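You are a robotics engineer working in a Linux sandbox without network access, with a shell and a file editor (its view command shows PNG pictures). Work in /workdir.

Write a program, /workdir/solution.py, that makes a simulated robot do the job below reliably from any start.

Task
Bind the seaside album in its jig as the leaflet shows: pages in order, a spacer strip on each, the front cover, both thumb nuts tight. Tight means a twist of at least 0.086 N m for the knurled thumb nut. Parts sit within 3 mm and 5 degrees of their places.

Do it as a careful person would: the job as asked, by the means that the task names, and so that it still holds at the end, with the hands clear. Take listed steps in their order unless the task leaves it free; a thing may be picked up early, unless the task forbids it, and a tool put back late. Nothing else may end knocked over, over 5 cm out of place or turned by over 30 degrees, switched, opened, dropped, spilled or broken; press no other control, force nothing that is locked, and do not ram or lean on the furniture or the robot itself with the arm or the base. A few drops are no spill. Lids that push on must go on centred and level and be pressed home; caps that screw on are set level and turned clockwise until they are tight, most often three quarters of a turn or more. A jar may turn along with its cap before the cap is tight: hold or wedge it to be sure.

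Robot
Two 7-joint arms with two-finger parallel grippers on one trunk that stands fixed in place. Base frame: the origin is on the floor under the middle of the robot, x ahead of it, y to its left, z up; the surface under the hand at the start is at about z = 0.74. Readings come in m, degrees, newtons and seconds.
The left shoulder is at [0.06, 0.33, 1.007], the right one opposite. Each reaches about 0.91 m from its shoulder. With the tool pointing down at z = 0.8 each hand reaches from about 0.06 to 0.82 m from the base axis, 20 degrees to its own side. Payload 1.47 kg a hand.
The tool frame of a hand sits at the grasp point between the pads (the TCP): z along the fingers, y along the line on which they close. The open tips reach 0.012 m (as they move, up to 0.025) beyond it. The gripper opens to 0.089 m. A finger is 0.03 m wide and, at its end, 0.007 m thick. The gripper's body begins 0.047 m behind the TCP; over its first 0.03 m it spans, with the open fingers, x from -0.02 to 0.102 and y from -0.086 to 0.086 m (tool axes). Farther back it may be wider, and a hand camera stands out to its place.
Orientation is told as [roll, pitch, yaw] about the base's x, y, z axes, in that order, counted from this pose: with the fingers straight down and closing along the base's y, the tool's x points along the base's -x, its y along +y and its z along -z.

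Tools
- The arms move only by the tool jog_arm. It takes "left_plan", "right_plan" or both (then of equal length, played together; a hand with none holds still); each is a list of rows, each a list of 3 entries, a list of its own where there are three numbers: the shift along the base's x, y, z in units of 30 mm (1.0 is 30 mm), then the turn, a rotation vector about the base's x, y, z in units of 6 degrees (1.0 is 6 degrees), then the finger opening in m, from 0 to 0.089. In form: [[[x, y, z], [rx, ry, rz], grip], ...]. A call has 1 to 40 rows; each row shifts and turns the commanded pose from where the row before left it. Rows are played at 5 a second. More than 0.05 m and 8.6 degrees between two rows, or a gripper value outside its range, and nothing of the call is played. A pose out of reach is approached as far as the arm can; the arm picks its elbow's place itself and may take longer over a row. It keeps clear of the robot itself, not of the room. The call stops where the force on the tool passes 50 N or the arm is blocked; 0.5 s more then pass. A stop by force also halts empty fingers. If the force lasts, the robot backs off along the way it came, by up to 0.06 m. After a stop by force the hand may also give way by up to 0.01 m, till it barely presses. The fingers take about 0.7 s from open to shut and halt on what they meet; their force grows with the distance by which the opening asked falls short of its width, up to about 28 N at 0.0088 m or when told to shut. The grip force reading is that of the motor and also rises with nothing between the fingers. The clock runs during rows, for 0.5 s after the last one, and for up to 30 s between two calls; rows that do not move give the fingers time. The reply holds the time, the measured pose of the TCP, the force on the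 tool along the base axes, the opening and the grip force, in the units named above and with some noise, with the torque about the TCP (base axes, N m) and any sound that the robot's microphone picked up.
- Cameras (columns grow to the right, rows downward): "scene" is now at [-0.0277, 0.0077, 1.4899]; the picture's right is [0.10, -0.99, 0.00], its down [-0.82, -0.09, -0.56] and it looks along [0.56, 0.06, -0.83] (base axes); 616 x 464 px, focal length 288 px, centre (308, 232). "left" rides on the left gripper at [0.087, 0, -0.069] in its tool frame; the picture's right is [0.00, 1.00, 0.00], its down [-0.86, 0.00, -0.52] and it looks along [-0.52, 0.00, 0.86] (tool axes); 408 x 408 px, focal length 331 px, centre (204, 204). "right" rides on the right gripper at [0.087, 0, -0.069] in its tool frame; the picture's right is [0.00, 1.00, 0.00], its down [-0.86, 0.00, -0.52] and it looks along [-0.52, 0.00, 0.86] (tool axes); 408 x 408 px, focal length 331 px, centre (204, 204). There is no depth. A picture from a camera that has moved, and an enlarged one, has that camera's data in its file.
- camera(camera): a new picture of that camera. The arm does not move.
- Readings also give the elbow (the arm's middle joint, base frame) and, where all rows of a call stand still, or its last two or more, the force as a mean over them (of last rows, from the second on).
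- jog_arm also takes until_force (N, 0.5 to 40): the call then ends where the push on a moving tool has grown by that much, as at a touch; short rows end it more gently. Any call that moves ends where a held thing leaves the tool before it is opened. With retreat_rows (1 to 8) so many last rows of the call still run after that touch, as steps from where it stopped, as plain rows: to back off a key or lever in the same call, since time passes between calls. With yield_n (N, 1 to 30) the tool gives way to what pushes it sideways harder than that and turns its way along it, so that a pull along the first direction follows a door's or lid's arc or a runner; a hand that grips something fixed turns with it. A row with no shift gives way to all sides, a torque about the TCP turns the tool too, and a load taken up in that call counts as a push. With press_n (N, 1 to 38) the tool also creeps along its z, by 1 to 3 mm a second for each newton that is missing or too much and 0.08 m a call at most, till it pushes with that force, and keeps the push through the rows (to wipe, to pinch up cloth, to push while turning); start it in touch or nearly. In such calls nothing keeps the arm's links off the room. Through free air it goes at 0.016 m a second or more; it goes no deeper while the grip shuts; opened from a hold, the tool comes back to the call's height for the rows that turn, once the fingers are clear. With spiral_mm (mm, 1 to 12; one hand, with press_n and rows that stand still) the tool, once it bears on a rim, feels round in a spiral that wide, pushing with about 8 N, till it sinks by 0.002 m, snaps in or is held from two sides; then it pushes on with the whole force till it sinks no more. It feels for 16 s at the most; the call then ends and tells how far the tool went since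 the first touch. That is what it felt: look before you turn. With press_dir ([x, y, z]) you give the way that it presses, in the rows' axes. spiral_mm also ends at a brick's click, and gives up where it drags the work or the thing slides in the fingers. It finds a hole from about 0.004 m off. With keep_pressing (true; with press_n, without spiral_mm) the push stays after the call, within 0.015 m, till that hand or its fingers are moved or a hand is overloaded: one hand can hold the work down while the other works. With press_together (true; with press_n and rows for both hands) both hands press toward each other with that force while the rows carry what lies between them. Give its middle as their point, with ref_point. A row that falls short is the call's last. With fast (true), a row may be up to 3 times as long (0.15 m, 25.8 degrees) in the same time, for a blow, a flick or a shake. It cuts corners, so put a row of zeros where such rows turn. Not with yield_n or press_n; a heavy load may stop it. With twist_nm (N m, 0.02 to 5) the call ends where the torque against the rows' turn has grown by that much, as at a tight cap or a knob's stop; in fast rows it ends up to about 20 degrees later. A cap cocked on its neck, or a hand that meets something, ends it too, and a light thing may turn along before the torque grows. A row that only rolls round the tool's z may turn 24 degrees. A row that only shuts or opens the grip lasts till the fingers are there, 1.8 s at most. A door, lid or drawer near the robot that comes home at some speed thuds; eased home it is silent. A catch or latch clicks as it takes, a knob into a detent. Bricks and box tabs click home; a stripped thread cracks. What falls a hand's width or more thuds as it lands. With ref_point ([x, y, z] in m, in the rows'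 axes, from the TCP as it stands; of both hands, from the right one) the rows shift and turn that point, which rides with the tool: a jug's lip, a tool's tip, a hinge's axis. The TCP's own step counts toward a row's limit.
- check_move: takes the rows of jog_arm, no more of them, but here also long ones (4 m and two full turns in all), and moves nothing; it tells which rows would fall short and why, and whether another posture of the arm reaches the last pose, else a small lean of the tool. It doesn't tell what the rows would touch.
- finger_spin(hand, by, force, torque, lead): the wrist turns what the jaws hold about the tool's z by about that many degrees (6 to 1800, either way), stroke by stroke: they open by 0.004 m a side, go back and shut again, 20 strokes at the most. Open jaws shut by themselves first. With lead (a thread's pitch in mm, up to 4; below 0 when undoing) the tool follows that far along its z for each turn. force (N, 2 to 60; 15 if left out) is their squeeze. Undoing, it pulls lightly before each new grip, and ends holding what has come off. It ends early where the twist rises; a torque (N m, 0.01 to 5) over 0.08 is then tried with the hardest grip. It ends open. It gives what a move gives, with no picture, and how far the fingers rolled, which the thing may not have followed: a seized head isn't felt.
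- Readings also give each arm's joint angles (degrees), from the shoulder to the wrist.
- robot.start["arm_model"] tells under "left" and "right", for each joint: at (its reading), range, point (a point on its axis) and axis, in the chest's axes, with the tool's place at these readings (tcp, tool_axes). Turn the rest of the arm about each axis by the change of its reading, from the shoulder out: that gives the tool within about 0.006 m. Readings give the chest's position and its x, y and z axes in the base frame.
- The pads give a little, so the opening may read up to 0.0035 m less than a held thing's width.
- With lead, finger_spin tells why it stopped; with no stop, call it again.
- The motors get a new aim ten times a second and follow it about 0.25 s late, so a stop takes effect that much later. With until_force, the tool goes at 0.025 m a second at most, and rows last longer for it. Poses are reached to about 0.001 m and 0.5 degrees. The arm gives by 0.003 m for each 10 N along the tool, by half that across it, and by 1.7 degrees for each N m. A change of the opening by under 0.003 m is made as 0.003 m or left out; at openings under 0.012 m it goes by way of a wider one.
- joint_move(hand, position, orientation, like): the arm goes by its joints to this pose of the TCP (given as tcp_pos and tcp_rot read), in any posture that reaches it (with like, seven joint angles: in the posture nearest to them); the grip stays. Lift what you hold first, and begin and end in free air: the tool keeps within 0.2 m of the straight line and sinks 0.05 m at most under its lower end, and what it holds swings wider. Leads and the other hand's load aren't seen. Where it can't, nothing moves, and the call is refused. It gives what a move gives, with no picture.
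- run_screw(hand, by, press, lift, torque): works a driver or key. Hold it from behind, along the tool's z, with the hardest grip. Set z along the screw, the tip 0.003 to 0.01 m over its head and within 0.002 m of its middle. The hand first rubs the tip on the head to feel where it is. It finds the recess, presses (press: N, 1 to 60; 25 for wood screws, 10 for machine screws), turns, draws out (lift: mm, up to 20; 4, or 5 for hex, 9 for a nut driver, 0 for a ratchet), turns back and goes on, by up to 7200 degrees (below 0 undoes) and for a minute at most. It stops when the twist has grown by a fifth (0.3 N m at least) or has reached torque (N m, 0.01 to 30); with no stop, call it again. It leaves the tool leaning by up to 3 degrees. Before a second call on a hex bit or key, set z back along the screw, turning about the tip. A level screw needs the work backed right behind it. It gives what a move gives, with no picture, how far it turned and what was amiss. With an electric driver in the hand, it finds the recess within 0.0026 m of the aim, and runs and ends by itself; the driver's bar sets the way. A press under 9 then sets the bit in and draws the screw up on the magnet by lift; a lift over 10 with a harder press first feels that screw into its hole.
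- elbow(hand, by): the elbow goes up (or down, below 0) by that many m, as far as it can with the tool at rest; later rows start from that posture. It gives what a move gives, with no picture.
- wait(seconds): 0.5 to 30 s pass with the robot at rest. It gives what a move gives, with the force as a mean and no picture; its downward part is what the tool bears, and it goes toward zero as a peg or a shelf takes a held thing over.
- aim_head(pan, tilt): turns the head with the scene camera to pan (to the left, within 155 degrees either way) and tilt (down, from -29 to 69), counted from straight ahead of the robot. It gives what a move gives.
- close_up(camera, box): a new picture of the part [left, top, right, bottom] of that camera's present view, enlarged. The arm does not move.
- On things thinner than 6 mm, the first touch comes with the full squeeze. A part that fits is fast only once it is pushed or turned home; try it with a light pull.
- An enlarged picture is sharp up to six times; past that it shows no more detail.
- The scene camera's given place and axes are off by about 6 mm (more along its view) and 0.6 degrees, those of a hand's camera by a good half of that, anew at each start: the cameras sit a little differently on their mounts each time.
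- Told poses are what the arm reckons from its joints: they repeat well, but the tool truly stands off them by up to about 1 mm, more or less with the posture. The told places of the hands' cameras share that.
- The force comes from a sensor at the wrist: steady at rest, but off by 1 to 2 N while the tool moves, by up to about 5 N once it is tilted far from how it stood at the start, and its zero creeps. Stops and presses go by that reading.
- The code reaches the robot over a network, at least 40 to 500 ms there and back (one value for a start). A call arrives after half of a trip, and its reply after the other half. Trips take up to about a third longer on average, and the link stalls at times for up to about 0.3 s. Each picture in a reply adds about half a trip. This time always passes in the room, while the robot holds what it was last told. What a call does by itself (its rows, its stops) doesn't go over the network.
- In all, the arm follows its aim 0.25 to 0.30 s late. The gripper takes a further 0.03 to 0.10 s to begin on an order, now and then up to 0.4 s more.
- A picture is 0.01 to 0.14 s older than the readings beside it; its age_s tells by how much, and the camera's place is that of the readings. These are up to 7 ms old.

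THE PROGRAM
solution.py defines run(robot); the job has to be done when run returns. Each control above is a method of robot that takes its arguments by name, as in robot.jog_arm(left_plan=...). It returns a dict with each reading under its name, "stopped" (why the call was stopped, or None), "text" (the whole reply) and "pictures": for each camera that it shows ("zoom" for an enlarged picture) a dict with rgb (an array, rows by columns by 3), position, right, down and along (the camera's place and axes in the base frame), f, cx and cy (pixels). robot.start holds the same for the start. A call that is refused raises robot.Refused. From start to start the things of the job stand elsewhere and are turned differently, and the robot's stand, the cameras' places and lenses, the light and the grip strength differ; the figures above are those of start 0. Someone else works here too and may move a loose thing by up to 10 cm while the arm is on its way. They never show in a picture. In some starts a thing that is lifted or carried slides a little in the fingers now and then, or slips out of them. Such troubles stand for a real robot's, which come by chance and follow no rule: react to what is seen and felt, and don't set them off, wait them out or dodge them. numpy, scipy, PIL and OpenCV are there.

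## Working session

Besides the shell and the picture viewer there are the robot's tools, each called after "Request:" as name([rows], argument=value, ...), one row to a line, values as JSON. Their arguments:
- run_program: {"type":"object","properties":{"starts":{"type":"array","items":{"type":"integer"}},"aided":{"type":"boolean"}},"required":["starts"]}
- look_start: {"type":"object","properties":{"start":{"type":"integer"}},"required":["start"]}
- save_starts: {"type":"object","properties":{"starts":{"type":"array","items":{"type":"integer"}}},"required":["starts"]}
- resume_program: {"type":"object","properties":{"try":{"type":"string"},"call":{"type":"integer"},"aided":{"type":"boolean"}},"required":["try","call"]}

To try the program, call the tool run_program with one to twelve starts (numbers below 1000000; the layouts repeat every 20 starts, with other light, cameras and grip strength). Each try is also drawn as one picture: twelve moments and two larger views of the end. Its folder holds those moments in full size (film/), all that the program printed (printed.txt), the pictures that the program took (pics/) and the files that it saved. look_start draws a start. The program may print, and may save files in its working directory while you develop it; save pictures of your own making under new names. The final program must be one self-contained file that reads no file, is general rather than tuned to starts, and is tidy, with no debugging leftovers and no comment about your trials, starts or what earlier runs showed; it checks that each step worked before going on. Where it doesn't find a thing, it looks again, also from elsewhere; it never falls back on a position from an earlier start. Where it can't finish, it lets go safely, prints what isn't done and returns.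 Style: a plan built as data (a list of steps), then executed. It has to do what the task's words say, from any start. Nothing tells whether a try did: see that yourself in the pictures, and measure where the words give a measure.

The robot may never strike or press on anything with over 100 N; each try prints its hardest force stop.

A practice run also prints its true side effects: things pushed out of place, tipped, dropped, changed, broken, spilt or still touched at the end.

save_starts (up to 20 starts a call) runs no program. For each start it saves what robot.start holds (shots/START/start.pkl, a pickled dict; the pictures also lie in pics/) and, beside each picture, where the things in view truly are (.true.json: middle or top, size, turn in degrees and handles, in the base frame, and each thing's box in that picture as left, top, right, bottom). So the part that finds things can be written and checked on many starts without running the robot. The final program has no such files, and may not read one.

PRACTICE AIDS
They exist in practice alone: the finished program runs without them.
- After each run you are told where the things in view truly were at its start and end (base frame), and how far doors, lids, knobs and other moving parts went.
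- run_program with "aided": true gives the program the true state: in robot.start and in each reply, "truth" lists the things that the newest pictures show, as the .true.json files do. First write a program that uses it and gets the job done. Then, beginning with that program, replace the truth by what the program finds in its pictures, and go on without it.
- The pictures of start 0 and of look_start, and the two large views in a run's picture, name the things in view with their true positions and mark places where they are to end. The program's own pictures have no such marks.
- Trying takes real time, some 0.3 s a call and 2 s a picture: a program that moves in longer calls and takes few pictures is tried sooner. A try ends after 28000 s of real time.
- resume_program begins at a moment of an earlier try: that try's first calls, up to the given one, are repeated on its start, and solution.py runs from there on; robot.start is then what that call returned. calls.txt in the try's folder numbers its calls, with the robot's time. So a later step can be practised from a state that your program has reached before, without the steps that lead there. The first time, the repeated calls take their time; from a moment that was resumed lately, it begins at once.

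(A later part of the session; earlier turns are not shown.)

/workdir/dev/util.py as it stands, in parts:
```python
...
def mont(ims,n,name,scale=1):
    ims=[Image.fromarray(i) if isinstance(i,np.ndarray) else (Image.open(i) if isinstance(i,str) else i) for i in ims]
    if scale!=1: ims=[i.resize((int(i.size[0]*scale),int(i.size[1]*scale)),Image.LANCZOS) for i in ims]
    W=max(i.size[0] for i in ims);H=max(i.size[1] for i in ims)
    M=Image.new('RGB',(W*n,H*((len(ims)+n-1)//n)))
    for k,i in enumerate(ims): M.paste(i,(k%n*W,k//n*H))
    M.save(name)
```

```bash
cd /workdir; cat runs/028_start3004/log.txt | sed -E 's/, /,/g' | cut -c1-260; echo; cat runs/029_start3007/log.txt | sed -E 's/, /,/g' | cut -c1-220; grep -E "^16[0-4] " runs/027_start3004/log.txt | grep -o "q=\[[^]]*\]"; cd dev; python -c "
from util import *
import glob
mont(sorted(glob.glob('/workdir/runs/028_start3004/p*.png'))+sorted(glob.glob('/workdir/runs/029_start3007/p*.png')),4,'/workdir/view/a.png',0.9)
"
```

```text
1 jog_a r t=278.4 p=[0.346,-0.2883,0.8123] r=[0.2,-24.1,-0.3] F=[-0.3,-0.8,0.6] T=[0.11,-0.01,0.04] w=0.018 g=0.0 q=[43,-13,-9,14,112,-16,99] {'until_force': 3.5} STOP stopped in row 18 (right hand): touch 
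2 jog_a r t=279.9 p=[0.3461,-0.2871,0.8126] r=[0.5,-24.1,-0.2] F=[-0.4,1.8,0.9] T=[0.22,-0.01,0.16] w=0.0049 g=25.7 q=[43,-13,-9,14,112,-16,98]   
3 jog_a r t=281.5 p=[0.3455,-0.2873,0.8263] r=[0.5,-24.0,-0.2] F=[0.3,2.0,-1.5] T=[0.25,0.06,0.17] w=0.0049 g=26.0 q=[50,-16,-18,18,123,-20,84] {'until_force': 15}  
4 jog_a r t=283.7 p=[0.3457,-0.2888,0.9936] r=[0.4,-24.1,-0.3] F=[0.3,-0.6,-0.5] T=[0.08,0.04,0.05] w=0.0049 g=26.2 q=[64,-36,-29,39,143,-56,55]   
5 jog_a r t=286.9 p=[0.3488,-0.0136,0.9374] r=[78.3,-5.4,-23.2] F=[0.2,-0.1,-0.7] T=[0.02,0.01,0.02] w=0.0049 g=26.1 q=[100,-41,-70,20,147,29,69]   
6 jog_a r t=287.9 p=[0.3484,-0.0127,0.9297] r=[78.1,-5.4,-23.2] F=[-0.4,-0.3,0.0] T=[-0.04,0.05,-0.01] w=0.0049 g=26.5 q=[101,-40,-72,20,146,30,69]  STOP stopped in row 2 (right hand): the force on the tool passed its limit at 50 N (the readings are from after
>> !  the right arm was stopped: stopped in row 2 (right hand): the force on the tool passed its limit at 50 N (the readings are from after the stop); the commanded pose is now the measured one
7 camera left 
8 camera right 
>> cpu 0.3

1 jog_a r t=430.5 p=[0.3472,-0.1513,0.813] r=[0.0,-24.4,0.1] F=[-0.3,0.4,0.8] T=[-0.05,0.04,-0.02] w=0.018 g=0.0 q=[67,4,-10,32,124,-24,108] {'until_force': 3.5} STOP stopped in row 18 (right hand): touch 
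2 jog_a r t=431.8 p=[0.3476,-0.1483,0.814] r=[0.5,-24.4,0.2] F=[0.8,4.2,0.6] T=[0.12,0.07,-0.01] w=0.0047 g=26.3 q=[67,4,-10,32,124,-23,108]   
3 jog_a r t=433.6 p=[0.3475,-0.1489,0.8284] r=[0.6,-24.3,0.2] F=[0.0,4.4,-1.4] T=[0.19,0.11,0.05] w=0.0047 g=26.5 q=[65,2,-10,33,130,-25,100] {'until_force': 15}  
4 jog_a r t=435.9 p=[0.3471,-0.1508,0.9942] r=[0.6,-24.4,-0.1] F=[0.4,0.5,-0.2] T=[-0.06,0.08,-0.03] w=0.0047 g=26.3 q=[64,-14,-13,52,152,-52,65]   
5 jog_a r t=438.8 p=[0.3467,0.0364,0.9381] r=[78.2,-5.2,-23.4] F=[0.5,0.1,0.2] T=[-0.08,0.06,0.06] w=0.0047 g=26.4 q=[91,-17,-49,22,152,42,88]   
6 jog_a r t=440.6 p=[0.3501,0.0424,0.8579] r=[81.7,-4.0,-24.1] F=[-0.5,-10.8,13.4] T=[1.77,-0.04,0.1] w=0.0236 g=26.4 q=[95,15,-50,21,159,76,101]   
7 camera left 
8 camera right 
>> cpu 0.3
q=[42, -16, -5, 10, 111, -17, 102]
q=[42, -16, -5, 10, 111, -16, 102]
q=[49, -18, -14, 14, 122, -21, 88]
q=[65, -39, -27, 36, 142, -58, 58]
q=[73, -46, -37, 27, 154, -20, 64]
```

View /workdir/view/a.png

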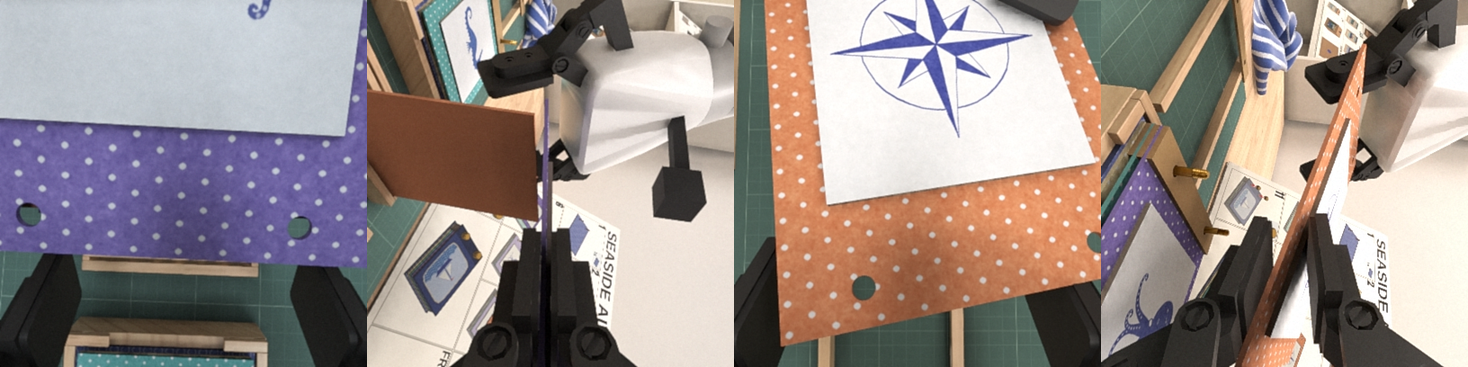

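```bash
cd /workdir/dev; ls -la; cat build.sh; wc -l p*.py; ls /workdir/runs | tail -40
```

```text
total 304
drwxr-xr-x 3 agent agent  4096 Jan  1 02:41 .
drwxr-xr-x 8 agent agent  4096 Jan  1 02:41 ..
-rwxr-xr-x 1 agent agent   178 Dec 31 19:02 build.sh
-rw-r--r-- 1 agent agent  1742 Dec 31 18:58 cal.pkl
-rw-r--r-- 1 agent agent  2874 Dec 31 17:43 coll.py
-rw-r--r-- 1 agent agent  2672 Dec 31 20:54 devhook.py
-rw-r--r-- 1 agent agent  1871 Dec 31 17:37 e1.py
-rw-r--r-- 1 agent agent   739 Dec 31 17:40 e2.py
-rw-r--r-- 1 agent agent  1820 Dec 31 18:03 e3.py
-rw-r--r-- 1 agent agent  1171 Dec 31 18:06 e4.py
-rw-r--r-- 1 agent agent  2986 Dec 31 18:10 e5.py
-rw-r--r-- 1 agent agent  3267 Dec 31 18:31 e6.py
-rw-r--r-- 1 agent agent  1995 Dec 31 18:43 e7.py
-rw-r--r-- 1 agent agent   751 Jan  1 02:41 e8.py
-rw-r--r-- 1 agent agent   284 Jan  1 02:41 e_head.py
-rw-r--r-- 1 agent agent  3092 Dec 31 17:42 kin.py
-rwxr-xr-x 1 agent agent   256 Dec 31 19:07 lg.sh
-rw-r--r-- 1 agent agent  3634 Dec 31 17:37 lib0.py
-rw-r--r-- 1 agent agent  1903 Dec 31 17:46 mock.py
drwxr-xr-x 2 agent agent  4096 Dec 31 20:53 old
-rw-r--r-- 1 agent agent  1130 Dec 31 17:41 ov.py
-rw-r--r-- 1 agent agent  1819 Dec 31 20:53 p0_head.py
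-rw-r--r-- 1 agent agent  8774 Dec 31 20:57 p1_geom.py
-rw-r--r-- 1 agent agent 13263 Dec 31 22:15 p2_arm.py
-rw-r--r-- 1 agent agent  3969 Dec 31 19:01 p3_pic.py
-rw-r--r-- 1 agent agent  8596 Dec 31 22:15 p4_find.py
-rw-r--r-- 1 agent agent 25736 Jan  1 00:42 p5_job.py
-rw-r--r-- 1 agent agent  1767 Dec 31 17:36 scan.py
-rw-r--r-- 1 agent agent  1287 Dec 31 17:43 scan2.py
-rw-r--r-- 1 agent agent   880 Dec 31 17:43 scan3.py
-rw-r--r-- 1 agent agent 49474 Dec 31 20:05 solution_dev015.py
-rw-r--r-- 1 agent agent   924 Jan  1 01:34 st.py
-rw-r--r-- 1 agent agent  1509 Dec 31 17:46 t1.py
-rw-r--r-- 1 agent agent   829 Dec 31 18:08 t2.py
-rw-r--r-- 1 agent agent   569 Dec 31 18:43 t3.py
-rw-r--r-- 1 agent agent  2050 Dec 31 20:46 t4.py
-rw-r--r-- 1 agent agent  2688 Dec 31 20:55 t5.py
-rw-r--r-- 1 agent agent  1867 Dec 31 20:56 t6.py
-rw-r--r-- 1 agent agent   513 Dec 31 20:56 t7.py
-rw-r--r-- 1 agent agent  1134 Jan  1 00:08 t8.py
-rw-r--r-- 1 agent agent  1784 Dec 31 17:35 util.py
-rw-r--r-- 1 agent agent   914 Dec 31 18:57 v1.py
-rw-r--r-- 1 agent agent  1048 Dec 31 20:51 v10.py
-rw-r--r-- 1 agent agent  1519 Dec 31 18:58 v2.py
-rw-r--r-- 1 agent agent  1606 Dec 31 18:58 v3.py
-rw-r--r-- 1 agent agent  1635 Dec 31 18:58 v4.py
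-rw-r--r-- 1 agent agent   796 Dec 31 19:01 v5.py
-rw-r--r-- 1 agent agent   925 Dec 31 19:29 v6.py
-rw-r--r-- 1 agent agent   504 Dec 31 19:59 v7.py
-rw-r--r-- 1 agent agent  1116 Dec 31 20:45 v8.py
-rw-r--r-- 1 agent agent   327 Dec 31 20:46 v9.py
#!/bin/bash
cd /workdir/dev
cat p0_head.py p1_geom.py p2_arm.py p3_pic.py p4_find.py p5_job.py "$@" > ../solution.py
python -m py_compile ../solution.py && rm -rf ../__pycache__
   48 p0_head.py
  195 p1_geom.py
  287 p2_arm.py
   84 p3_pic.py
  179 p4_find.py
  560 p5_job.py
 1353 total
015_start1006
015_start1007
015_start1011
015_start1014
015_start1015
015_start1018
018_start1007
019_start1026
019_start2012
019_start2015
019_start2023
020_start2015
021_start1026
021_start2012
021_start2015
021_start2023
022_start2015
023_start2015
024_start2015
025_start2015
026_start3000
026_start3003
026_start3006
026_start3010
026_start3012
026_start3018
027_start3001
027_start3002
027_start3004
027_start3007
027_start3008
027_start3011
027_start3014
027_start3015
027_start3016
027_start3019
027_start3038
027_start3040
028_start3004
029_start3007
```

```bash
cd /workdir/dev; cat p0_head.py p1_geom.py
```

```text
"""Bind the seaside album: pages in the leaflet's order, a spacer on each, the cover, two nuts.

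The right hand takes the cards from the rack by their faces and threads them on the posts while
the left hand's camera watches. The left hand adds the spacer strips and the nuts.
Lengths are in metres and angles in degrees, except joint values (radians).
"""
from dataclasses import dataclass
from functools import partial
from itertools import combinations
from typing import Callable

import cv2
import numpy as np
from scipy import ndimage
from scipy.optimize import least_squares, linear_sum_assignment
from scipy.spatial.transform import Rotation

# ---------------------------------------------------------------------------------------------
# The kit. The jig's frame lies in the middle of the back cover's face, with y toward the spine.
# A card's or a strip's frame lies on its face, between its holes.

BENCH_Z = 0.74
JIG_HEIGHT = 0.038
MAT, MAT_MIDDLE, MAT_HALF = -0.029, (-0.02, 0), (0.16, 0.33)
POST_HEIGHT, POST_OFFSET, SPACING = 0.032, 0.066, 0.07
PAIR = np.array([[-SPACING / 2, 0, 0], [SPACING / 2, 0, 0]])
TIP_RADIUS, HOLE_RADIUS = 0.0016, 0.0032
SLOT_LENGTH, SLOT_WIDTH, SLOT_TOP = 0.124, 0.017, -0.008
STRIP_WIDTH, STRIP_THICKNESS, STRIP_TOP = 0.02, 0.003, -0.014
NUT_WIDTH, NUT_HEIGHT, NUT_TOP_RADIUS = 0.018, 0.013, 0.0078


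@dataclass(frozen=True)
class Card:
    name: str
    hue: float
    length: float = 0.152
    width: float = 0.114
    thickness: float = 0.002


PAGES = [Card("compass page", 18), Card("whale page", 50), Card("seahorse page", 178),
         Card("octopus page", 258)]
COVER = Card("front cover", 228, length=0.158, width=0.12, thickness=0.003)
LAYER = PAGES[0].thickness + STRIP_THICKNESS
ALBUM_TOP = len(PAGES) * LAYER + COVER.thickness
NUT_PITCH_MM, TIGHT = 0.7, 0.086

# ---------------------------------------------------------------------------------------------
# Poses

UP = np.array([0.0, 0.0, 1.0])
TOOL_DOWN = np.diag([-1.0, 1.0, -1.0])


class Trouble(Exception):
    """A step cannot be done."""


def rot(axis, degrees):
    return Rotation.from_euler(axis, degrees, degrees=True).as_matrix()


def pose(position=(0, 0, 0), axes=np.eye(3)):
    matrix = np.eye(4)
    matrix[:3, :3], matrix[:3, 3] = axes, position
    return matrix


def apply(frame, points):
    return np.asarray(points, float) @ frame[:3, :3].T + frame[:3, 3]


def shifted(frame, by):
    return pose(frame[:3, 3] + by, frame[:3, :3])


def hand_down(position, yaw):
    return pose(position, rot("z", yaw) @ TOOL_DOWN)


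def difference(start, goal):
    """The shift and the rotation vector (degrees) that lead from one pose to another."""
    turn = Rotation.from_matrix(goal[:3, :3] @ start[:3, :3].T)
    return goal[:3, 3] - start[:3, 3], turn.as_rotvec(degrees=True)


def heading(vector):
    return np.degrees(np.arctan2(vector[1], vector[0]))


def length(vector):
    return float(np.linalg.norm(vector))


# ---------------------------------------------------------------------------------------------
# The arms' kinematics and bulk. The robot keeps clear of itself but not of the room, so the
# postures are chosen here.

LINK_OFFSETS = np.array([[0, 0, 0], [0, 0, 0], [0, -0.293, 0], [0.0525, 0, 0],
                         [0.0775, -0.3425, 0], [0, 0, 0], [0.076, 0.097, 0]])
LINK_TWISTS = [rot("x", angle) for angle in (0, -90, 90, 90, 90, 90, -90)]
FLANGE_TO_TCP = 0.15
JOINT_LOW = np.radians([-175, -116, -175, -1, -175, -95, -175])
JOINT_HIGH = np.radians([175, 118, 175, 183, 175, 178, 175])

# Balls that cover the arm: link, centre in that link's frame, radius.
BALLS = np.array([
    (0, 0, 0, -0.22, 0.055), (0, 0, 0, -0.15, 0.05), (1, 0, 0, -0.08, 0.048), (1, 0, 0, 0, 0.05),
    (2, 0, 0, 0.085, 0.048), (2, 0, -0.06, 0.085, 0.046), (2, 0, -0.12, 0.08, 0.046),
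    (2, 0, -0.115, 0, 0.05), (2, 0, -0.18, 0, 0.047),
    (3, 0, 0, -0.06, 0.045), (3, 0.015, 0, 0, 0.047), (3, 0.0525, 0, 0, 0.047),
    (4, 0, 0, 0.07, 0.045), (4, 0.06, -0.07, 0.055, 0.045), (4, 0.0775, -0.085, 0, 0.048),
    (4, 0.0775, -0.15, 0, 0.043),
    (5, 0, 0, -0.14, 0.04), (5, 0, 0.04, -0.08, 0.036), (5, 0, 0.058, -0.04, 0.036),
    (5, 0, 0.058, 0, 0.036),
    (6, 0, 0, 0.02, 0.046), (6, 0.04, 0, 0.005, 0.043), (6, 0.076, -0.003, 0, 0.043),
    (6, 0.076, 0.06, 0, 0.041),
    (7, 0, 0, 0.02, 0.042), (7, 0, 0.022, 0.065, 0.036), (7, 0, -0.022, 0.065, 0.036),
    (7, -0.05, 0, 0.05, 0.024), (7, 0.06, 0, 0.05, 0.016), (7, 0.087, 0, 0.078, 0.025),
    (7, 0, 0.055, 0.095, 0.028), (7, 0, -0.055, 0.095, 0.028), (7, 0, 0.02, 0.15, 0.03),
    (7, 0, -0.02, 0.15, 0.03)])
BALL_LINK, BALL_CENTRE, BALL_RADIUS = BALLS[:, 0].astype(int), BALLS[:, 1:4], BALLS[:, 4]
BALL_PAIRS = np.nonzero((BALL_LINK[None] - BALL_LINK[:, None] >= 3) & (BALL_LINK[None] >= 5))


def link_frames(shoulder, postures):
    """Origins and axes of the base and the seven links, for rows of joint values."""
    count = len(postures)
    origins, axes = [np.tile(shoulder, (count, 1))], [np.tile(np.eye(3), (count, 1, 1))]
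    for offset, twist, angle in zip(LINK_OFFSETS, LINK_TWISTS, postures.T):
        origins.append(origins[-1] + axes[-1] @ offset)
        axes.append(axes[-1] @ twist @ Rotation.from_rotvec(np.outer(angle, UP)).as_matrix())
    return np.stack(origins, 1), np.stack(axes, 1)


def tool_poses(shoulder, postures):
    origins, axes = link_frames(shoulder, postures)
    return [pose(o + a[:, 2] * FLANGE_TO_TCP, a) for o, a in zip(origins[:, 7], axes[:, 7])]


def ball_centres(shoulder, postures):
    origins, axes = link_frames(shoulder, postures)
    return origins[:, BALL_LINK] + np.einsum("nkij,kj->nki", axes[:, BALL_LINK], BALL_CENTRE)


def postures_for(shoulder, goal):
    """All postures that put the tool at a pose, for a range of values of the last joint."""
    upper, fore = LINK_OFFSETS[3] + [0, 0, 0.293], LINK_OFFSETS[4]
    flange = goal[:3, 3] - goal[:3, 2] * FLANGE_TO_TCP - shoulder
    found = []
    for q7 in np.radians(np.arange(-171, 172, 3)):
        link6 = goal[:3, :3] @ rot("z", -np.degrees(q7)) @ LINK_TWISTS[6].T
        wrist = flange - link6 @ LINK_OFFSETS[6]
        bend = (upper @ upper + fore @ fore - wrist @ wrist) / (2 * length(upper) * length(fore))
        if abs(bend) > 1:
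            continue
        q4 = np.arccos(bend) - np.arctan2(upper[0], upper[2]) - np.arctan2(fore[0], -fore[1])
        elbow = LINK_TWISTS[3] @ rot("z", np.degrees(q4))
        reach, forearm = (upper + elbow @ fore) / length(wrist), -elbow[:, 1]
        plane = np.column_stack([reach, np.cross([0, 1, 0], reach), [0, 1, 0]])
        ahead = wrist / length(wrist)
        side = np.cross(ahead, [0.1, 0.2, 1])
        side /= length(side)
        third = np.cross(ahead, side)
        # The arm's plane swings about the shoulder-wrist line till joints 5 and 6 are square.
        swing = (forearm @ plane[:, 1]) * np.array([side @ link6[:, 2], third @ link6[:, 2]])
        needed = -(forearm @ reach) * (ahead @ link6[:, 2])
        if length(swing) <= abs(needed):
            continue
        for sign in (1, -1):
            angle = np.arctan2(swing[1], swing[0]) + sign * np.arccos(needed / length(swing))
            across = side * np.cos(angle) + third * np.sin(angle)
            link3 = np.column_stack([ahead, across, np.cross(ahead, across)]) @ plane.T
            rest = (link3 @ elbow @ LINK_TWISTS[4]).T @ link6
            q5, q6 = np.arctan2(rest[0, 2], -rest[1, 2]), np.arctan2(rest[2, 0], rest[2, 1])
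            for lean in (1, -1):
                q1 = np.arctan2(lean * link3[1, 2], lean * link3[0, 2])
                q2 = lean * np.arccos(np.clip(link3[2, 2], -1, 1))
                q3 = np.arctan2(lean * link3[2, 1], -lean * link3[2, 0])
                found.append([q1, q2, q3, q4, q5, q6, q7])
    found = np.reshape(found, (-1, 7))
    return found[np.all((found > JOINT_LOW) & (found < JOINT_HIGH), axis=1)]


def nudged(shoulder, postures, goal):
    """The postures after one least step toward a pose, in which joints near their ends lag."""
    origins, axes = link_frames(shoulder, postures)
    tcp, spin = origins[:, 7] + axes[:, 7, :, 2] * FLANGE_TO_TCP, axes[:, 1:, :, 2]
    rates = np.concatenate([np.cross(spin, tcp[:, None] - origins[:, 1:]), spin], 2)
    askew = Rotation.from_matrix(goal[:3, :3] @ axes[:, 7].transpose(0, 2, 1)).as_rotvec()
    error = np.hstack([goal[:3, 3] - tcp, askew])[..., None]

    def least_step(weights):
        weighted = rates * weights[..., None]
        normal = rates.transpose(0, 2, 1) @ weighted + 1e-5 * np.eye(6)
        return (weighted @ np.linalg.solve(normal, error))[..., 0]

    rising = least_step(np.ones_like(postures)) > 0
    travel = np.where(rising, JOINT_HIGH - postures, postures - JOINT_LOW)
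    return postures + least_step(np.clip(travel / np.radians(8), 0.1, 1) ** 2)


def follow(shoulder, postures, poses):
    """The postures (start, step, joint) that straight moves through these poses lead to."""
    track, here = [postures], tool_poses(shoulder, postures[:1])[0]
    for goal in poses:
        shift, turn = difference(here, goal)
        steps = int(max(length(shift) / 0.02, length(turn) / 6)) + 1
        for part in np.arange(1, steps + 1) / steps:
            axes = Rotation.from_rotvec(turn * part, degrees=True).as_matrix() @ here[:3, :3]
            aim = pose(here[:3, 3] + shift * part, axes)
            track.append(nudged(shoulder, nudged(shoulder, track[-1], aim), aim))
        here = goal
    return np.stack(track, 1)


class Room:
    """What the arms must keep clear of: bench, side wall, head and boxes round the things."""

    HEAD = [(np.eye(4), (-0.12, -0.03, 0), (-0.06, 0.03, 1.6)),
            (np.eye(4), (-0.13, -0.08, 1.4), (0.03, 0.08, 1.6))]

    def __init__(self):
        self.wall_y = -np.inf
        self.boxes = []

    def gaps(self, centres, at_work):
        """Gap of each ball. A hand at work may come close to the bench and to the parts."""
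        def to_boxes(boxes):
            gap = np.full(centres.shape[:2], np.inf)
            for frame, low, high in boxes:
                local = apply(np.linalg.inv(frame), centres)
                outside = np.maximum(np.maximum(low - local, local - high), 0)
                gap = np.minimum(gap, np.linalg.norm(outside, axis=2))
            return gap

        near = np.minimum(centres[..., 2] - BENCH_Z, to_boxes(self.boxes))
        near[:, (BALL_LINK < 2) | (at_work & (BALL_LINK == 7))] = np.inf
        far = np.minimum(centres[..., 1] - self.wall_y, to_boxes(self.HEAD))
        return np.minimum(near, far) - BALL_RADIUS
```

```bash
cd /workdir/dev; cat p2_arm.py p3_pic.py
```

```text
# ---------------------------------------------------------------------------------------------
# Moving an arm

FULLY_OPEN = 0.088


def fingertip(opening):
    """How far the fingers reach beyond the tool's point; they swing forward as they shut."""
    return 0.012 + 0.055 * (np.sqrt(1 - (opening / 0.11 - 0.1487) ** 2) - 0.7644)


class Arm:
    def __init__(self, robot, side, readings, room):
        self.robot, self.side, self.readings, self.room = robot, side, readings, room
        self.other = None
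        self.opening = self.release_opening = FULLY_OPEN
        self.trail, self.way_out = [], []
        shoulder = robot.start["arm_model"][side]["point"][0]
        self.shoulder = np.add(shoulder, robot.start["chest position"])
        mirror = -1 if side == "left" else 1
        self.joint_signs = np.array([mirror, 1, mirror, -1, mirror, 1, mirror])
        self.joint_zeros = np.array([0, 0, 0, 180, 0, 0, 0])
        self.mount = np.linalg.inv(self.pose) @ Picture(robot.start["pictures"][side]).frame
        self.correction = np.eye(4)
        self.aim = self.pose
        self.random = np.random.default_rng(0)

    @property
    def pose(self):
        angles = self.readings[self.side + "_tcp_rot"]
        return pose(self.readings[self.side + "_tcp_pos"], rot("xyz", angles) @ TOOL_DOWN)

    @property
    def posture(self):
        told = np.array(self.readings[self.side + "_joint angles"])
        return np.radians(self.joint_zeros + self.joint_signs * told)

    @property
    def width(self):
        return self.readings[self.side + "_gripper_width"]

    @property
    def holds(self):
        return self.width > self.opening + 0.001

    @property
    def twist(self):
        """The torque against a clockwise turn of a tool that points down."""
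        return self.readings[self.side + "_ft_torque"][2]

    def call(self, control, **arguments):
        reply = getattr(self.robot, control)(**arguments)
        self.readings.update(reply)
        if control != "wait":
            self.aim = self.pose
        return reply

    # Straight moves

    def rows(self, poses, step):
        rows, here = [], self.aim
        for goal in poses:
            shift, turn = difference(here, goal)
            count = int(max(length(shift) / step, length(turn) / min(8, 400 * step))) + 1
            rows += [[list(shift / count / 0.03), list(turn / count / 6), self.opening]] * count
            here = goal
        return rows

    def play(self, poses, step, rest, **guards):
        """Plays straight moves and then rows at rest; tells why they were stopped, or None."""
        goal = poses[-1] if poses else self.aim
        rows = self.rows(poses, step) + [[[0, 0, 0], [0, 0, 0], self.opening]] * rest
        for first in range(0, len(rows), 40):
            reply = self.call("jog_arm", **{self.side + "_plan": rows[first:first + 40]}, **guards)
            if reply["stopped"]:
                return reply["stopped"]
        # Very small turns are not played at once, so the turn asked for is kept as the aim.
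        if length(difference(self.pose, goal)[1]) < 2:
            self.aim = pose(self.pose[:3, 3], goal[:3, :3])
        return None

    def move(self, *poses, step=0.03):
        stopped = poses and self.play(poses, step, 1)
        if stopped:
            raise Trouble(f"the {self.side} arm was stopped: {stopped}")

    def settle(self, goal):
        """A short move, repeated till the tool stands exactly over its goal."""
        for _ in range(3):
            self.move(goal, step=0.004)
            if length(difference(self.pose, goal)[0][:2]) < 0.0003:
                return

    def feel(self, goal, force=3, step=0.001):
        """Moves slowly toward a pose; True if a touch of that force ended the move."""
        return bool(self.play([goal], step, 1, until_force=force))

    def spiral(self):
        """Presses lightly and feels round till what the tool bears on sinks."""
        rows = [[[0, 0, 0], [0, 0, 0], self.opening]] * 5
        self.call("jog_arm", **{self.side + "_plan": rows}, press_n=5, spiral_mm=3)

    def grip(self, opening):
        self.opening = opening
        self.play([], 0, 2)

    # Holding things. The trail leads from where the held thing was taken to where it is now; the
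    # way out leads the open fingers from between the parts into free air.

    def enter(self, grasp, back, opening, slack=0.002):
        """Brings the open fingers round a thing, feeling their way for the last stretch."""
        before = grasp @ pose((0, 0, -back))
        self.grip(opening)
        self.release_opening, self.way_out = opening, [self.aim]
        self.move(before)
        self.way_out.insert(0, before)
        if self.feel(grasp, 3.5, 0.003):
            if length(difference(self.pose, grasp)[0]) > slack:
                raise Trouble("the fingers do not go round the part")
            self.move(self.aim @ pose((0, 0, -0.0005)))

    def lift(self, opening, height):
        """Shuts the fingers and lifts what is between them; tells where it was taken."""
        self.grip(opening)
        taken_at = self.pose
        if not self.holds:
            raise Trouble("the fingers shut on nothing")
        if self.feel(shifted(self.aim, (0, 0, 0.015)), 15, 0.005):
            raise Trouble("the part does not come along")
        self.trail = [taken_at, shifted(taken_at, (0, 0, height))]
        self.move(self.trail[-1], step=0.025)
        return taken_at

    def carry(self, *poses):
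        for goal in poses:
            self.move(goal, step=0.025)
            self.trail.append(goal)
        self.check_hold()

    def check_hold(self):
        if not self.holds:
            raise Trouble("the part has left the fingers")

    def hand_over(self, opening, *way_out):
        """Notes that the held thing is where it belongs, and how the fingers are to leave it."""
        self.trail, self.release_opening, self.way_out = [], opening, list(way_out)

    def retreat(self):
        """Sets down what is still being carried where it was taken, opens and draws back."""
        trail, self.trail = self.trail, []
        if trail:
            blocked = self.play(trail[:0:-1], 0.02, 1)
            if blocked or not self.holds:
                self.way_out = [self.aim]
            if self.holds:
                self.feel(shifted(self.aim, (0, 0, -0.3)) if blocked else trail[0], 3, 0.004)
        if self.way_out:
            for extra in (0, 0.005, 0.01):
                self.grip(self.release_opening + extra)
                if self.width > self.release_opening - 0.003:
                    break
            else:
                raise Trouble("the fingers do not open")
            self.move(self.way_out[0], step=0.006)
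            self.move(*self.way_out[1:])
            self.way_out = []

    # Moves by the joints

    def margins(self, postures, at_work=False):
        """For each posture, the least gap to the room, to the robot and to the joints' ends."""
        centres = ball_centres(self.shoulder, postures)
        first, second = BALL_PAIRS
        own = np.linalg.norm(centres[:, first] - centres[:, second], axis=2)
        own -= BALL_RADIUS[first] + BALL_RADIUS[second]
        theirs = ball_centres(self.other.shoulder, self.other.posture[None])[0]
        square = (centres ** 2).sum(2)[..., None] + (theirs ** 2).sum(1) - 2 * centres @ theirs.T
        other = (np.sqrt(abs(square)) - BALL_RADIUS).min(2) - BALL_RADIUS
        ends = 0.4 * np.minimum(postures - JOINT_LOW, JOINT_HIGH - postures)
        return np.hstack([self.room.gaps(centres, at_work), own, other, ends]).min(1)

    def track_margins(self, postures, poses):
        """The least margin along straight moves through the poses, from each posture."""
        track = follow(self.shoulder, postures, poses)
        margins = np.array([self.margins(one, at_work=True).min() for one in track])
        jerk = abs(np.diff(track, axis=1)).max(axis=(1, 2), initial=0)
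        return np.minimum(margins, 0.2 * (np.radians(30) - jerk))

    def best_postures(self, goal, onward):
        """Postures at a pose from which the onward poses can be followed, the best first."""
        postures = postures_for(self.shoulder, goal)
        if len(postures):
            postures = postures[self.margins(postures, at_work=True) > 0.005]
        if not len(postures):
            return postures
        margins = self.track_margins(postures, onward)
        elbow_height = link_frames(self.shoulder, postures)[0][:, 4, 2]
        upright = np.maximum(np.radians(10) - abs(postures[:, 1]), 0)
        way = np.linalg.norm(postures - self.posture, axis=1)
        merit = np.minimum(margins, 0.05) + 0.03 * elbow_height - 0.002 * way - 0.05 * upright
        order = np.argsort(-merit)
        return postures[order[margins[order] > 0.005]]

    def is_free(self, start, end, least):
        """Whether the straight line in joint space keeps the margin, or no less than its ends."""
        parts = np.linspace(0, 1, int(abs(end - start).max() / 0.04) + 2)
        margins = self.margins(start + np.outer(parts, end - start))
        return margins.min() >= min(least, margins[0] - 0.001, margins[-1] - 0.001)

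    def route(self, start, end):
        """Postures to pass on a free way from start to end, or None."""
        for least in (0.04, 0.02, 0.008):
            if self.is_free(start, end, least):
                return [end]
            for count in (1, 2):
                parts = np.arange(1, count + 1)[:, None] / (count + 1)
                for spread in np.linspace(0.15, 1.0, 150):
                    way = start + parts * (end - start) + self.random.normal(0, spread, (count, 7))
                    legs = zip([start, *way], [*way, end])
                    if (self.margins(way).min() > least and abs(way[:, 1]).min() > 0.17
                            and all(self.is_free(a, b, least) for a, b in legs)):
                        return [*way, end]
        return None

    def swing(self, end):
        """Goes by the joints to a posture, in legs that keep the tool near a straight line.

        Tells whether the arm took the postures that were meant.
        """
        line = np.linspace(self.posture, end, 13)
        poses = tool_poses(self.shoulder, line)
        points = np.array([one[:3, 3] for one in poses])
        bow = np.linalg.norm(points - np.linspace(points[0], points[-1], 13), axis=1).max()
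        sag = min(points[0, 2], points[-1, 2]) - points[:, 2].min()
        if bow > 0.16 or sag > 0.04:
            # With the upper arm upright, a pose does not tell the first and third joints apart.
            halfway = max(line[[6, 5, 7, 4, 8]], key=lambda posture: min(abs(posture[1]), 0.2))
            return self.swing(halfway) and self.swing(end)
        angles = Rotation.from_matrix(poses[-1][:3, :3] @ TOOL_DOWN).as_euler("xyz", degrees=True)
        like = (np.degrees(end) - self.joint_zeros) * self.joint_signs
        try:
            reply = self.call("joint_move", hand=self.side, position=list(points[-1]),
                              orientation=list(angles), like=list(like))
        except self.robot.Refused:
            return False
        if reply["stopped"]:
            raise Trouble(f"the {self.side} arm was stopped: {reply['stopped']}")
        return abs(self.posture - end).max() < np.radians(25)

    def reach(self, goal, onward=()):
        """Goes through free air to a pose, in a posture that suits the straight moves to come."""
        postures = self.best_postures(goal, onward)
        for attempt in range(5):
            ends = np.roll(postures, -attempt, axis=0)[::2][:6]
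            way = next(filter(None, (self.route(self.posture, end) for end in ends)), None)
            if way is None:
                break
            all(self.swing(posture) for posture in way)
            if (length(difference(self.pose, goal)[0]) < 0.01
                    and self.track_margins(self.posture[None], [goal, *onward])[0] > 0.003):
                return
        raise Trouble(f"the {self.side} arm finds no free way to {goal[:3, 3].round(3)}")

    def glide(self, *poses, onward=()):
        """Straight moves where the present posture allows them, else a move by the joints."""
        if self.track_margins(self.posture[None], [*poses, *onward])[0] > 0.015:
            self.move(*poses)
        else:
            self.reach(poses[-1], onward)

    # The hand's camera

    def viewing(self, eye, yaw, lean=0):
        """The tool pose that puts the camera at a place, looking down or leaning forward."""
        axes = rot("z", yaw + 90) @ rot("x", 180 + lean)
        return pose(eye, axes) @ np.linalg.inv(self.mount)

    def look(self, at=None, margin=0.01):
        """A picture from the hand's camera; with points, an enlarged one of them."""
        if at is None:
            data = self.robot.camera(camera=self.side)["pictures"][self.side]
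        else:
            whole = Picture(self.robot.start["pictures"][self.side])
            whole.frame = self.pose @ self.mount @ self.correction
            reply = self.robot.close_up(camera=self.side, box=whole.box_round(at, margin))
            data = reply["pictures"]["zoom"]
        return Picture(data, self.correction)

# ---------------------------------------------------------------------------------------------
# Pictures


EDGE = 4.0


class Picture:
    def __init__(self, data, correction=np.eye(4)):
        self.rgb = np.asarray(data["rgb"], np.float32)
        self.size = np.array(self.rgb.shape[1::-1])
        self.focal, self.centre = data["f"], np.array([data["cx"], data["cy"]])
        axes = np.column_stack([data["right"], data["down"], data["along"]])
        self.frame = pose(data["position"], Rotation.from_matrix(axes).as_matrix()) @ correction

    @property
    def eye(self):
        return self.frame[:3, 3]

    def project(self, points):
        local = apply(np.linalg.inv(self.frame), points)
        return self.centre + self.focal * local[..., :2] / np.maximum(local[..., 2:], 1e-3)

    def shows(self, points):
        pixels = self.project(points)
        return np.all((pixels > 1) & (pixels < self.size - 1), axis=-1)

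    def sample(self, points):
        """The colours at a two-dimensional array of points."""
        pixels = (self.project(points) - 0.5).astype(np.float32)
        return cv2.remap(self.rgb, pixels, None, cv2.INTER_CUBIC,
                         borderMode=cv2.BORDER_REPLICATE).clip(0, 255)

    def box_round(self, points, margin):
        """The box, of the picture's own shape, that shows these points with a margin."""
        points = np.atleast_2d(points)
        pixels = self.project(points)
        pad = self.focal * margin / length(points.mean(0) - self.eye)
        part = np.clip(((np.ptp(pixels, axis=0) + 2 * pad) / self.size).max(), 1 / 6, 0.95)
        span = self.size * part
        corner = np.clip((pixels.min(0) + pixels.max(0) - span) / 2, 0, self.size - span)
        return [int(value) for value in (*corner, *(corner.astype(int) + span))]


class Patch:
    """A rectangle round the origin of a plane, as a picture shows it, on a square grid."""

    def __init__(self, picture, plane, half, pitch):
        x, y = np.mgrid[-half[0]:half[0]:pitch, -half[1]:half[1]:pitch]
        self.pitch = pitch
        self.local = np.dstack([x, y, np.zeros_like(x)])
        self.points = apply(plane, self.local)
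        self.seen = picture.shows(self.points)
        self.rgb = picture.sample(self.points)

    def blur(self, values, sigma):
        return cv2.GaussianBlur(np.float32(values), (0, 0), sigma / self.pitch)

    def rings(self, radius):
        """For each point, how well colour edges run round it at this radius (1 at best)."""
        smooth = self.blur(self.rgb, 0.8 * self.pitch)
        along, across = np.gradient(smooth, axis=(0, 1))
        xx, yy, xy = (along * along).sum(2), (across * across).sum(2), (along * across).sum(2)
        norm = xx + yy + EDGE ** 2
        reach = int(radius / self.pitch) + 4
        x, y = np.mgrid[-reach:reach + 1, -reach:reach + 1]
        ring = np.exp(-0.5 * (np.hypot(x, y) - radius / self.pitch) ** 2)
        ring, angle = ring / ring.sum(), 2 * np.arctan2(y, x)
        return self.seen * (cv2.filter2D((xx - yy) / norm, -1, ring * np.cos(angle))
                            + cv2.filter2D(2 * xy / norm, -1, ring * np.sin(angle)))

    def peaks(self, score, apart, least):
        """The places and heights of the peaks of a score, the highest first."""
        tops = score == ndimage.maximum_filter(score, int(apart / self.pitch) | 1)
        rows, columns = np.nonzero((tops & (score > least))[1:-1, 1:-1])
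        rows, columns = rows + 1, columns + 1
        heights, places = score[rows, columns], self.points[rows, columns]
        for down, right in ((1, 0), (0, 1)):
            before, after = score[rows - down, columns - right], score[rows + down, columns + right]
            part = (after - before) / (4 * heights - 2 * before - 2 * after + 1e-9)
            places = places + np.outer(part, self.points[down, right] - self.points[0, 0])
        order = np.argsort(-heights)[:60]
        return places[order], heights[order]
```

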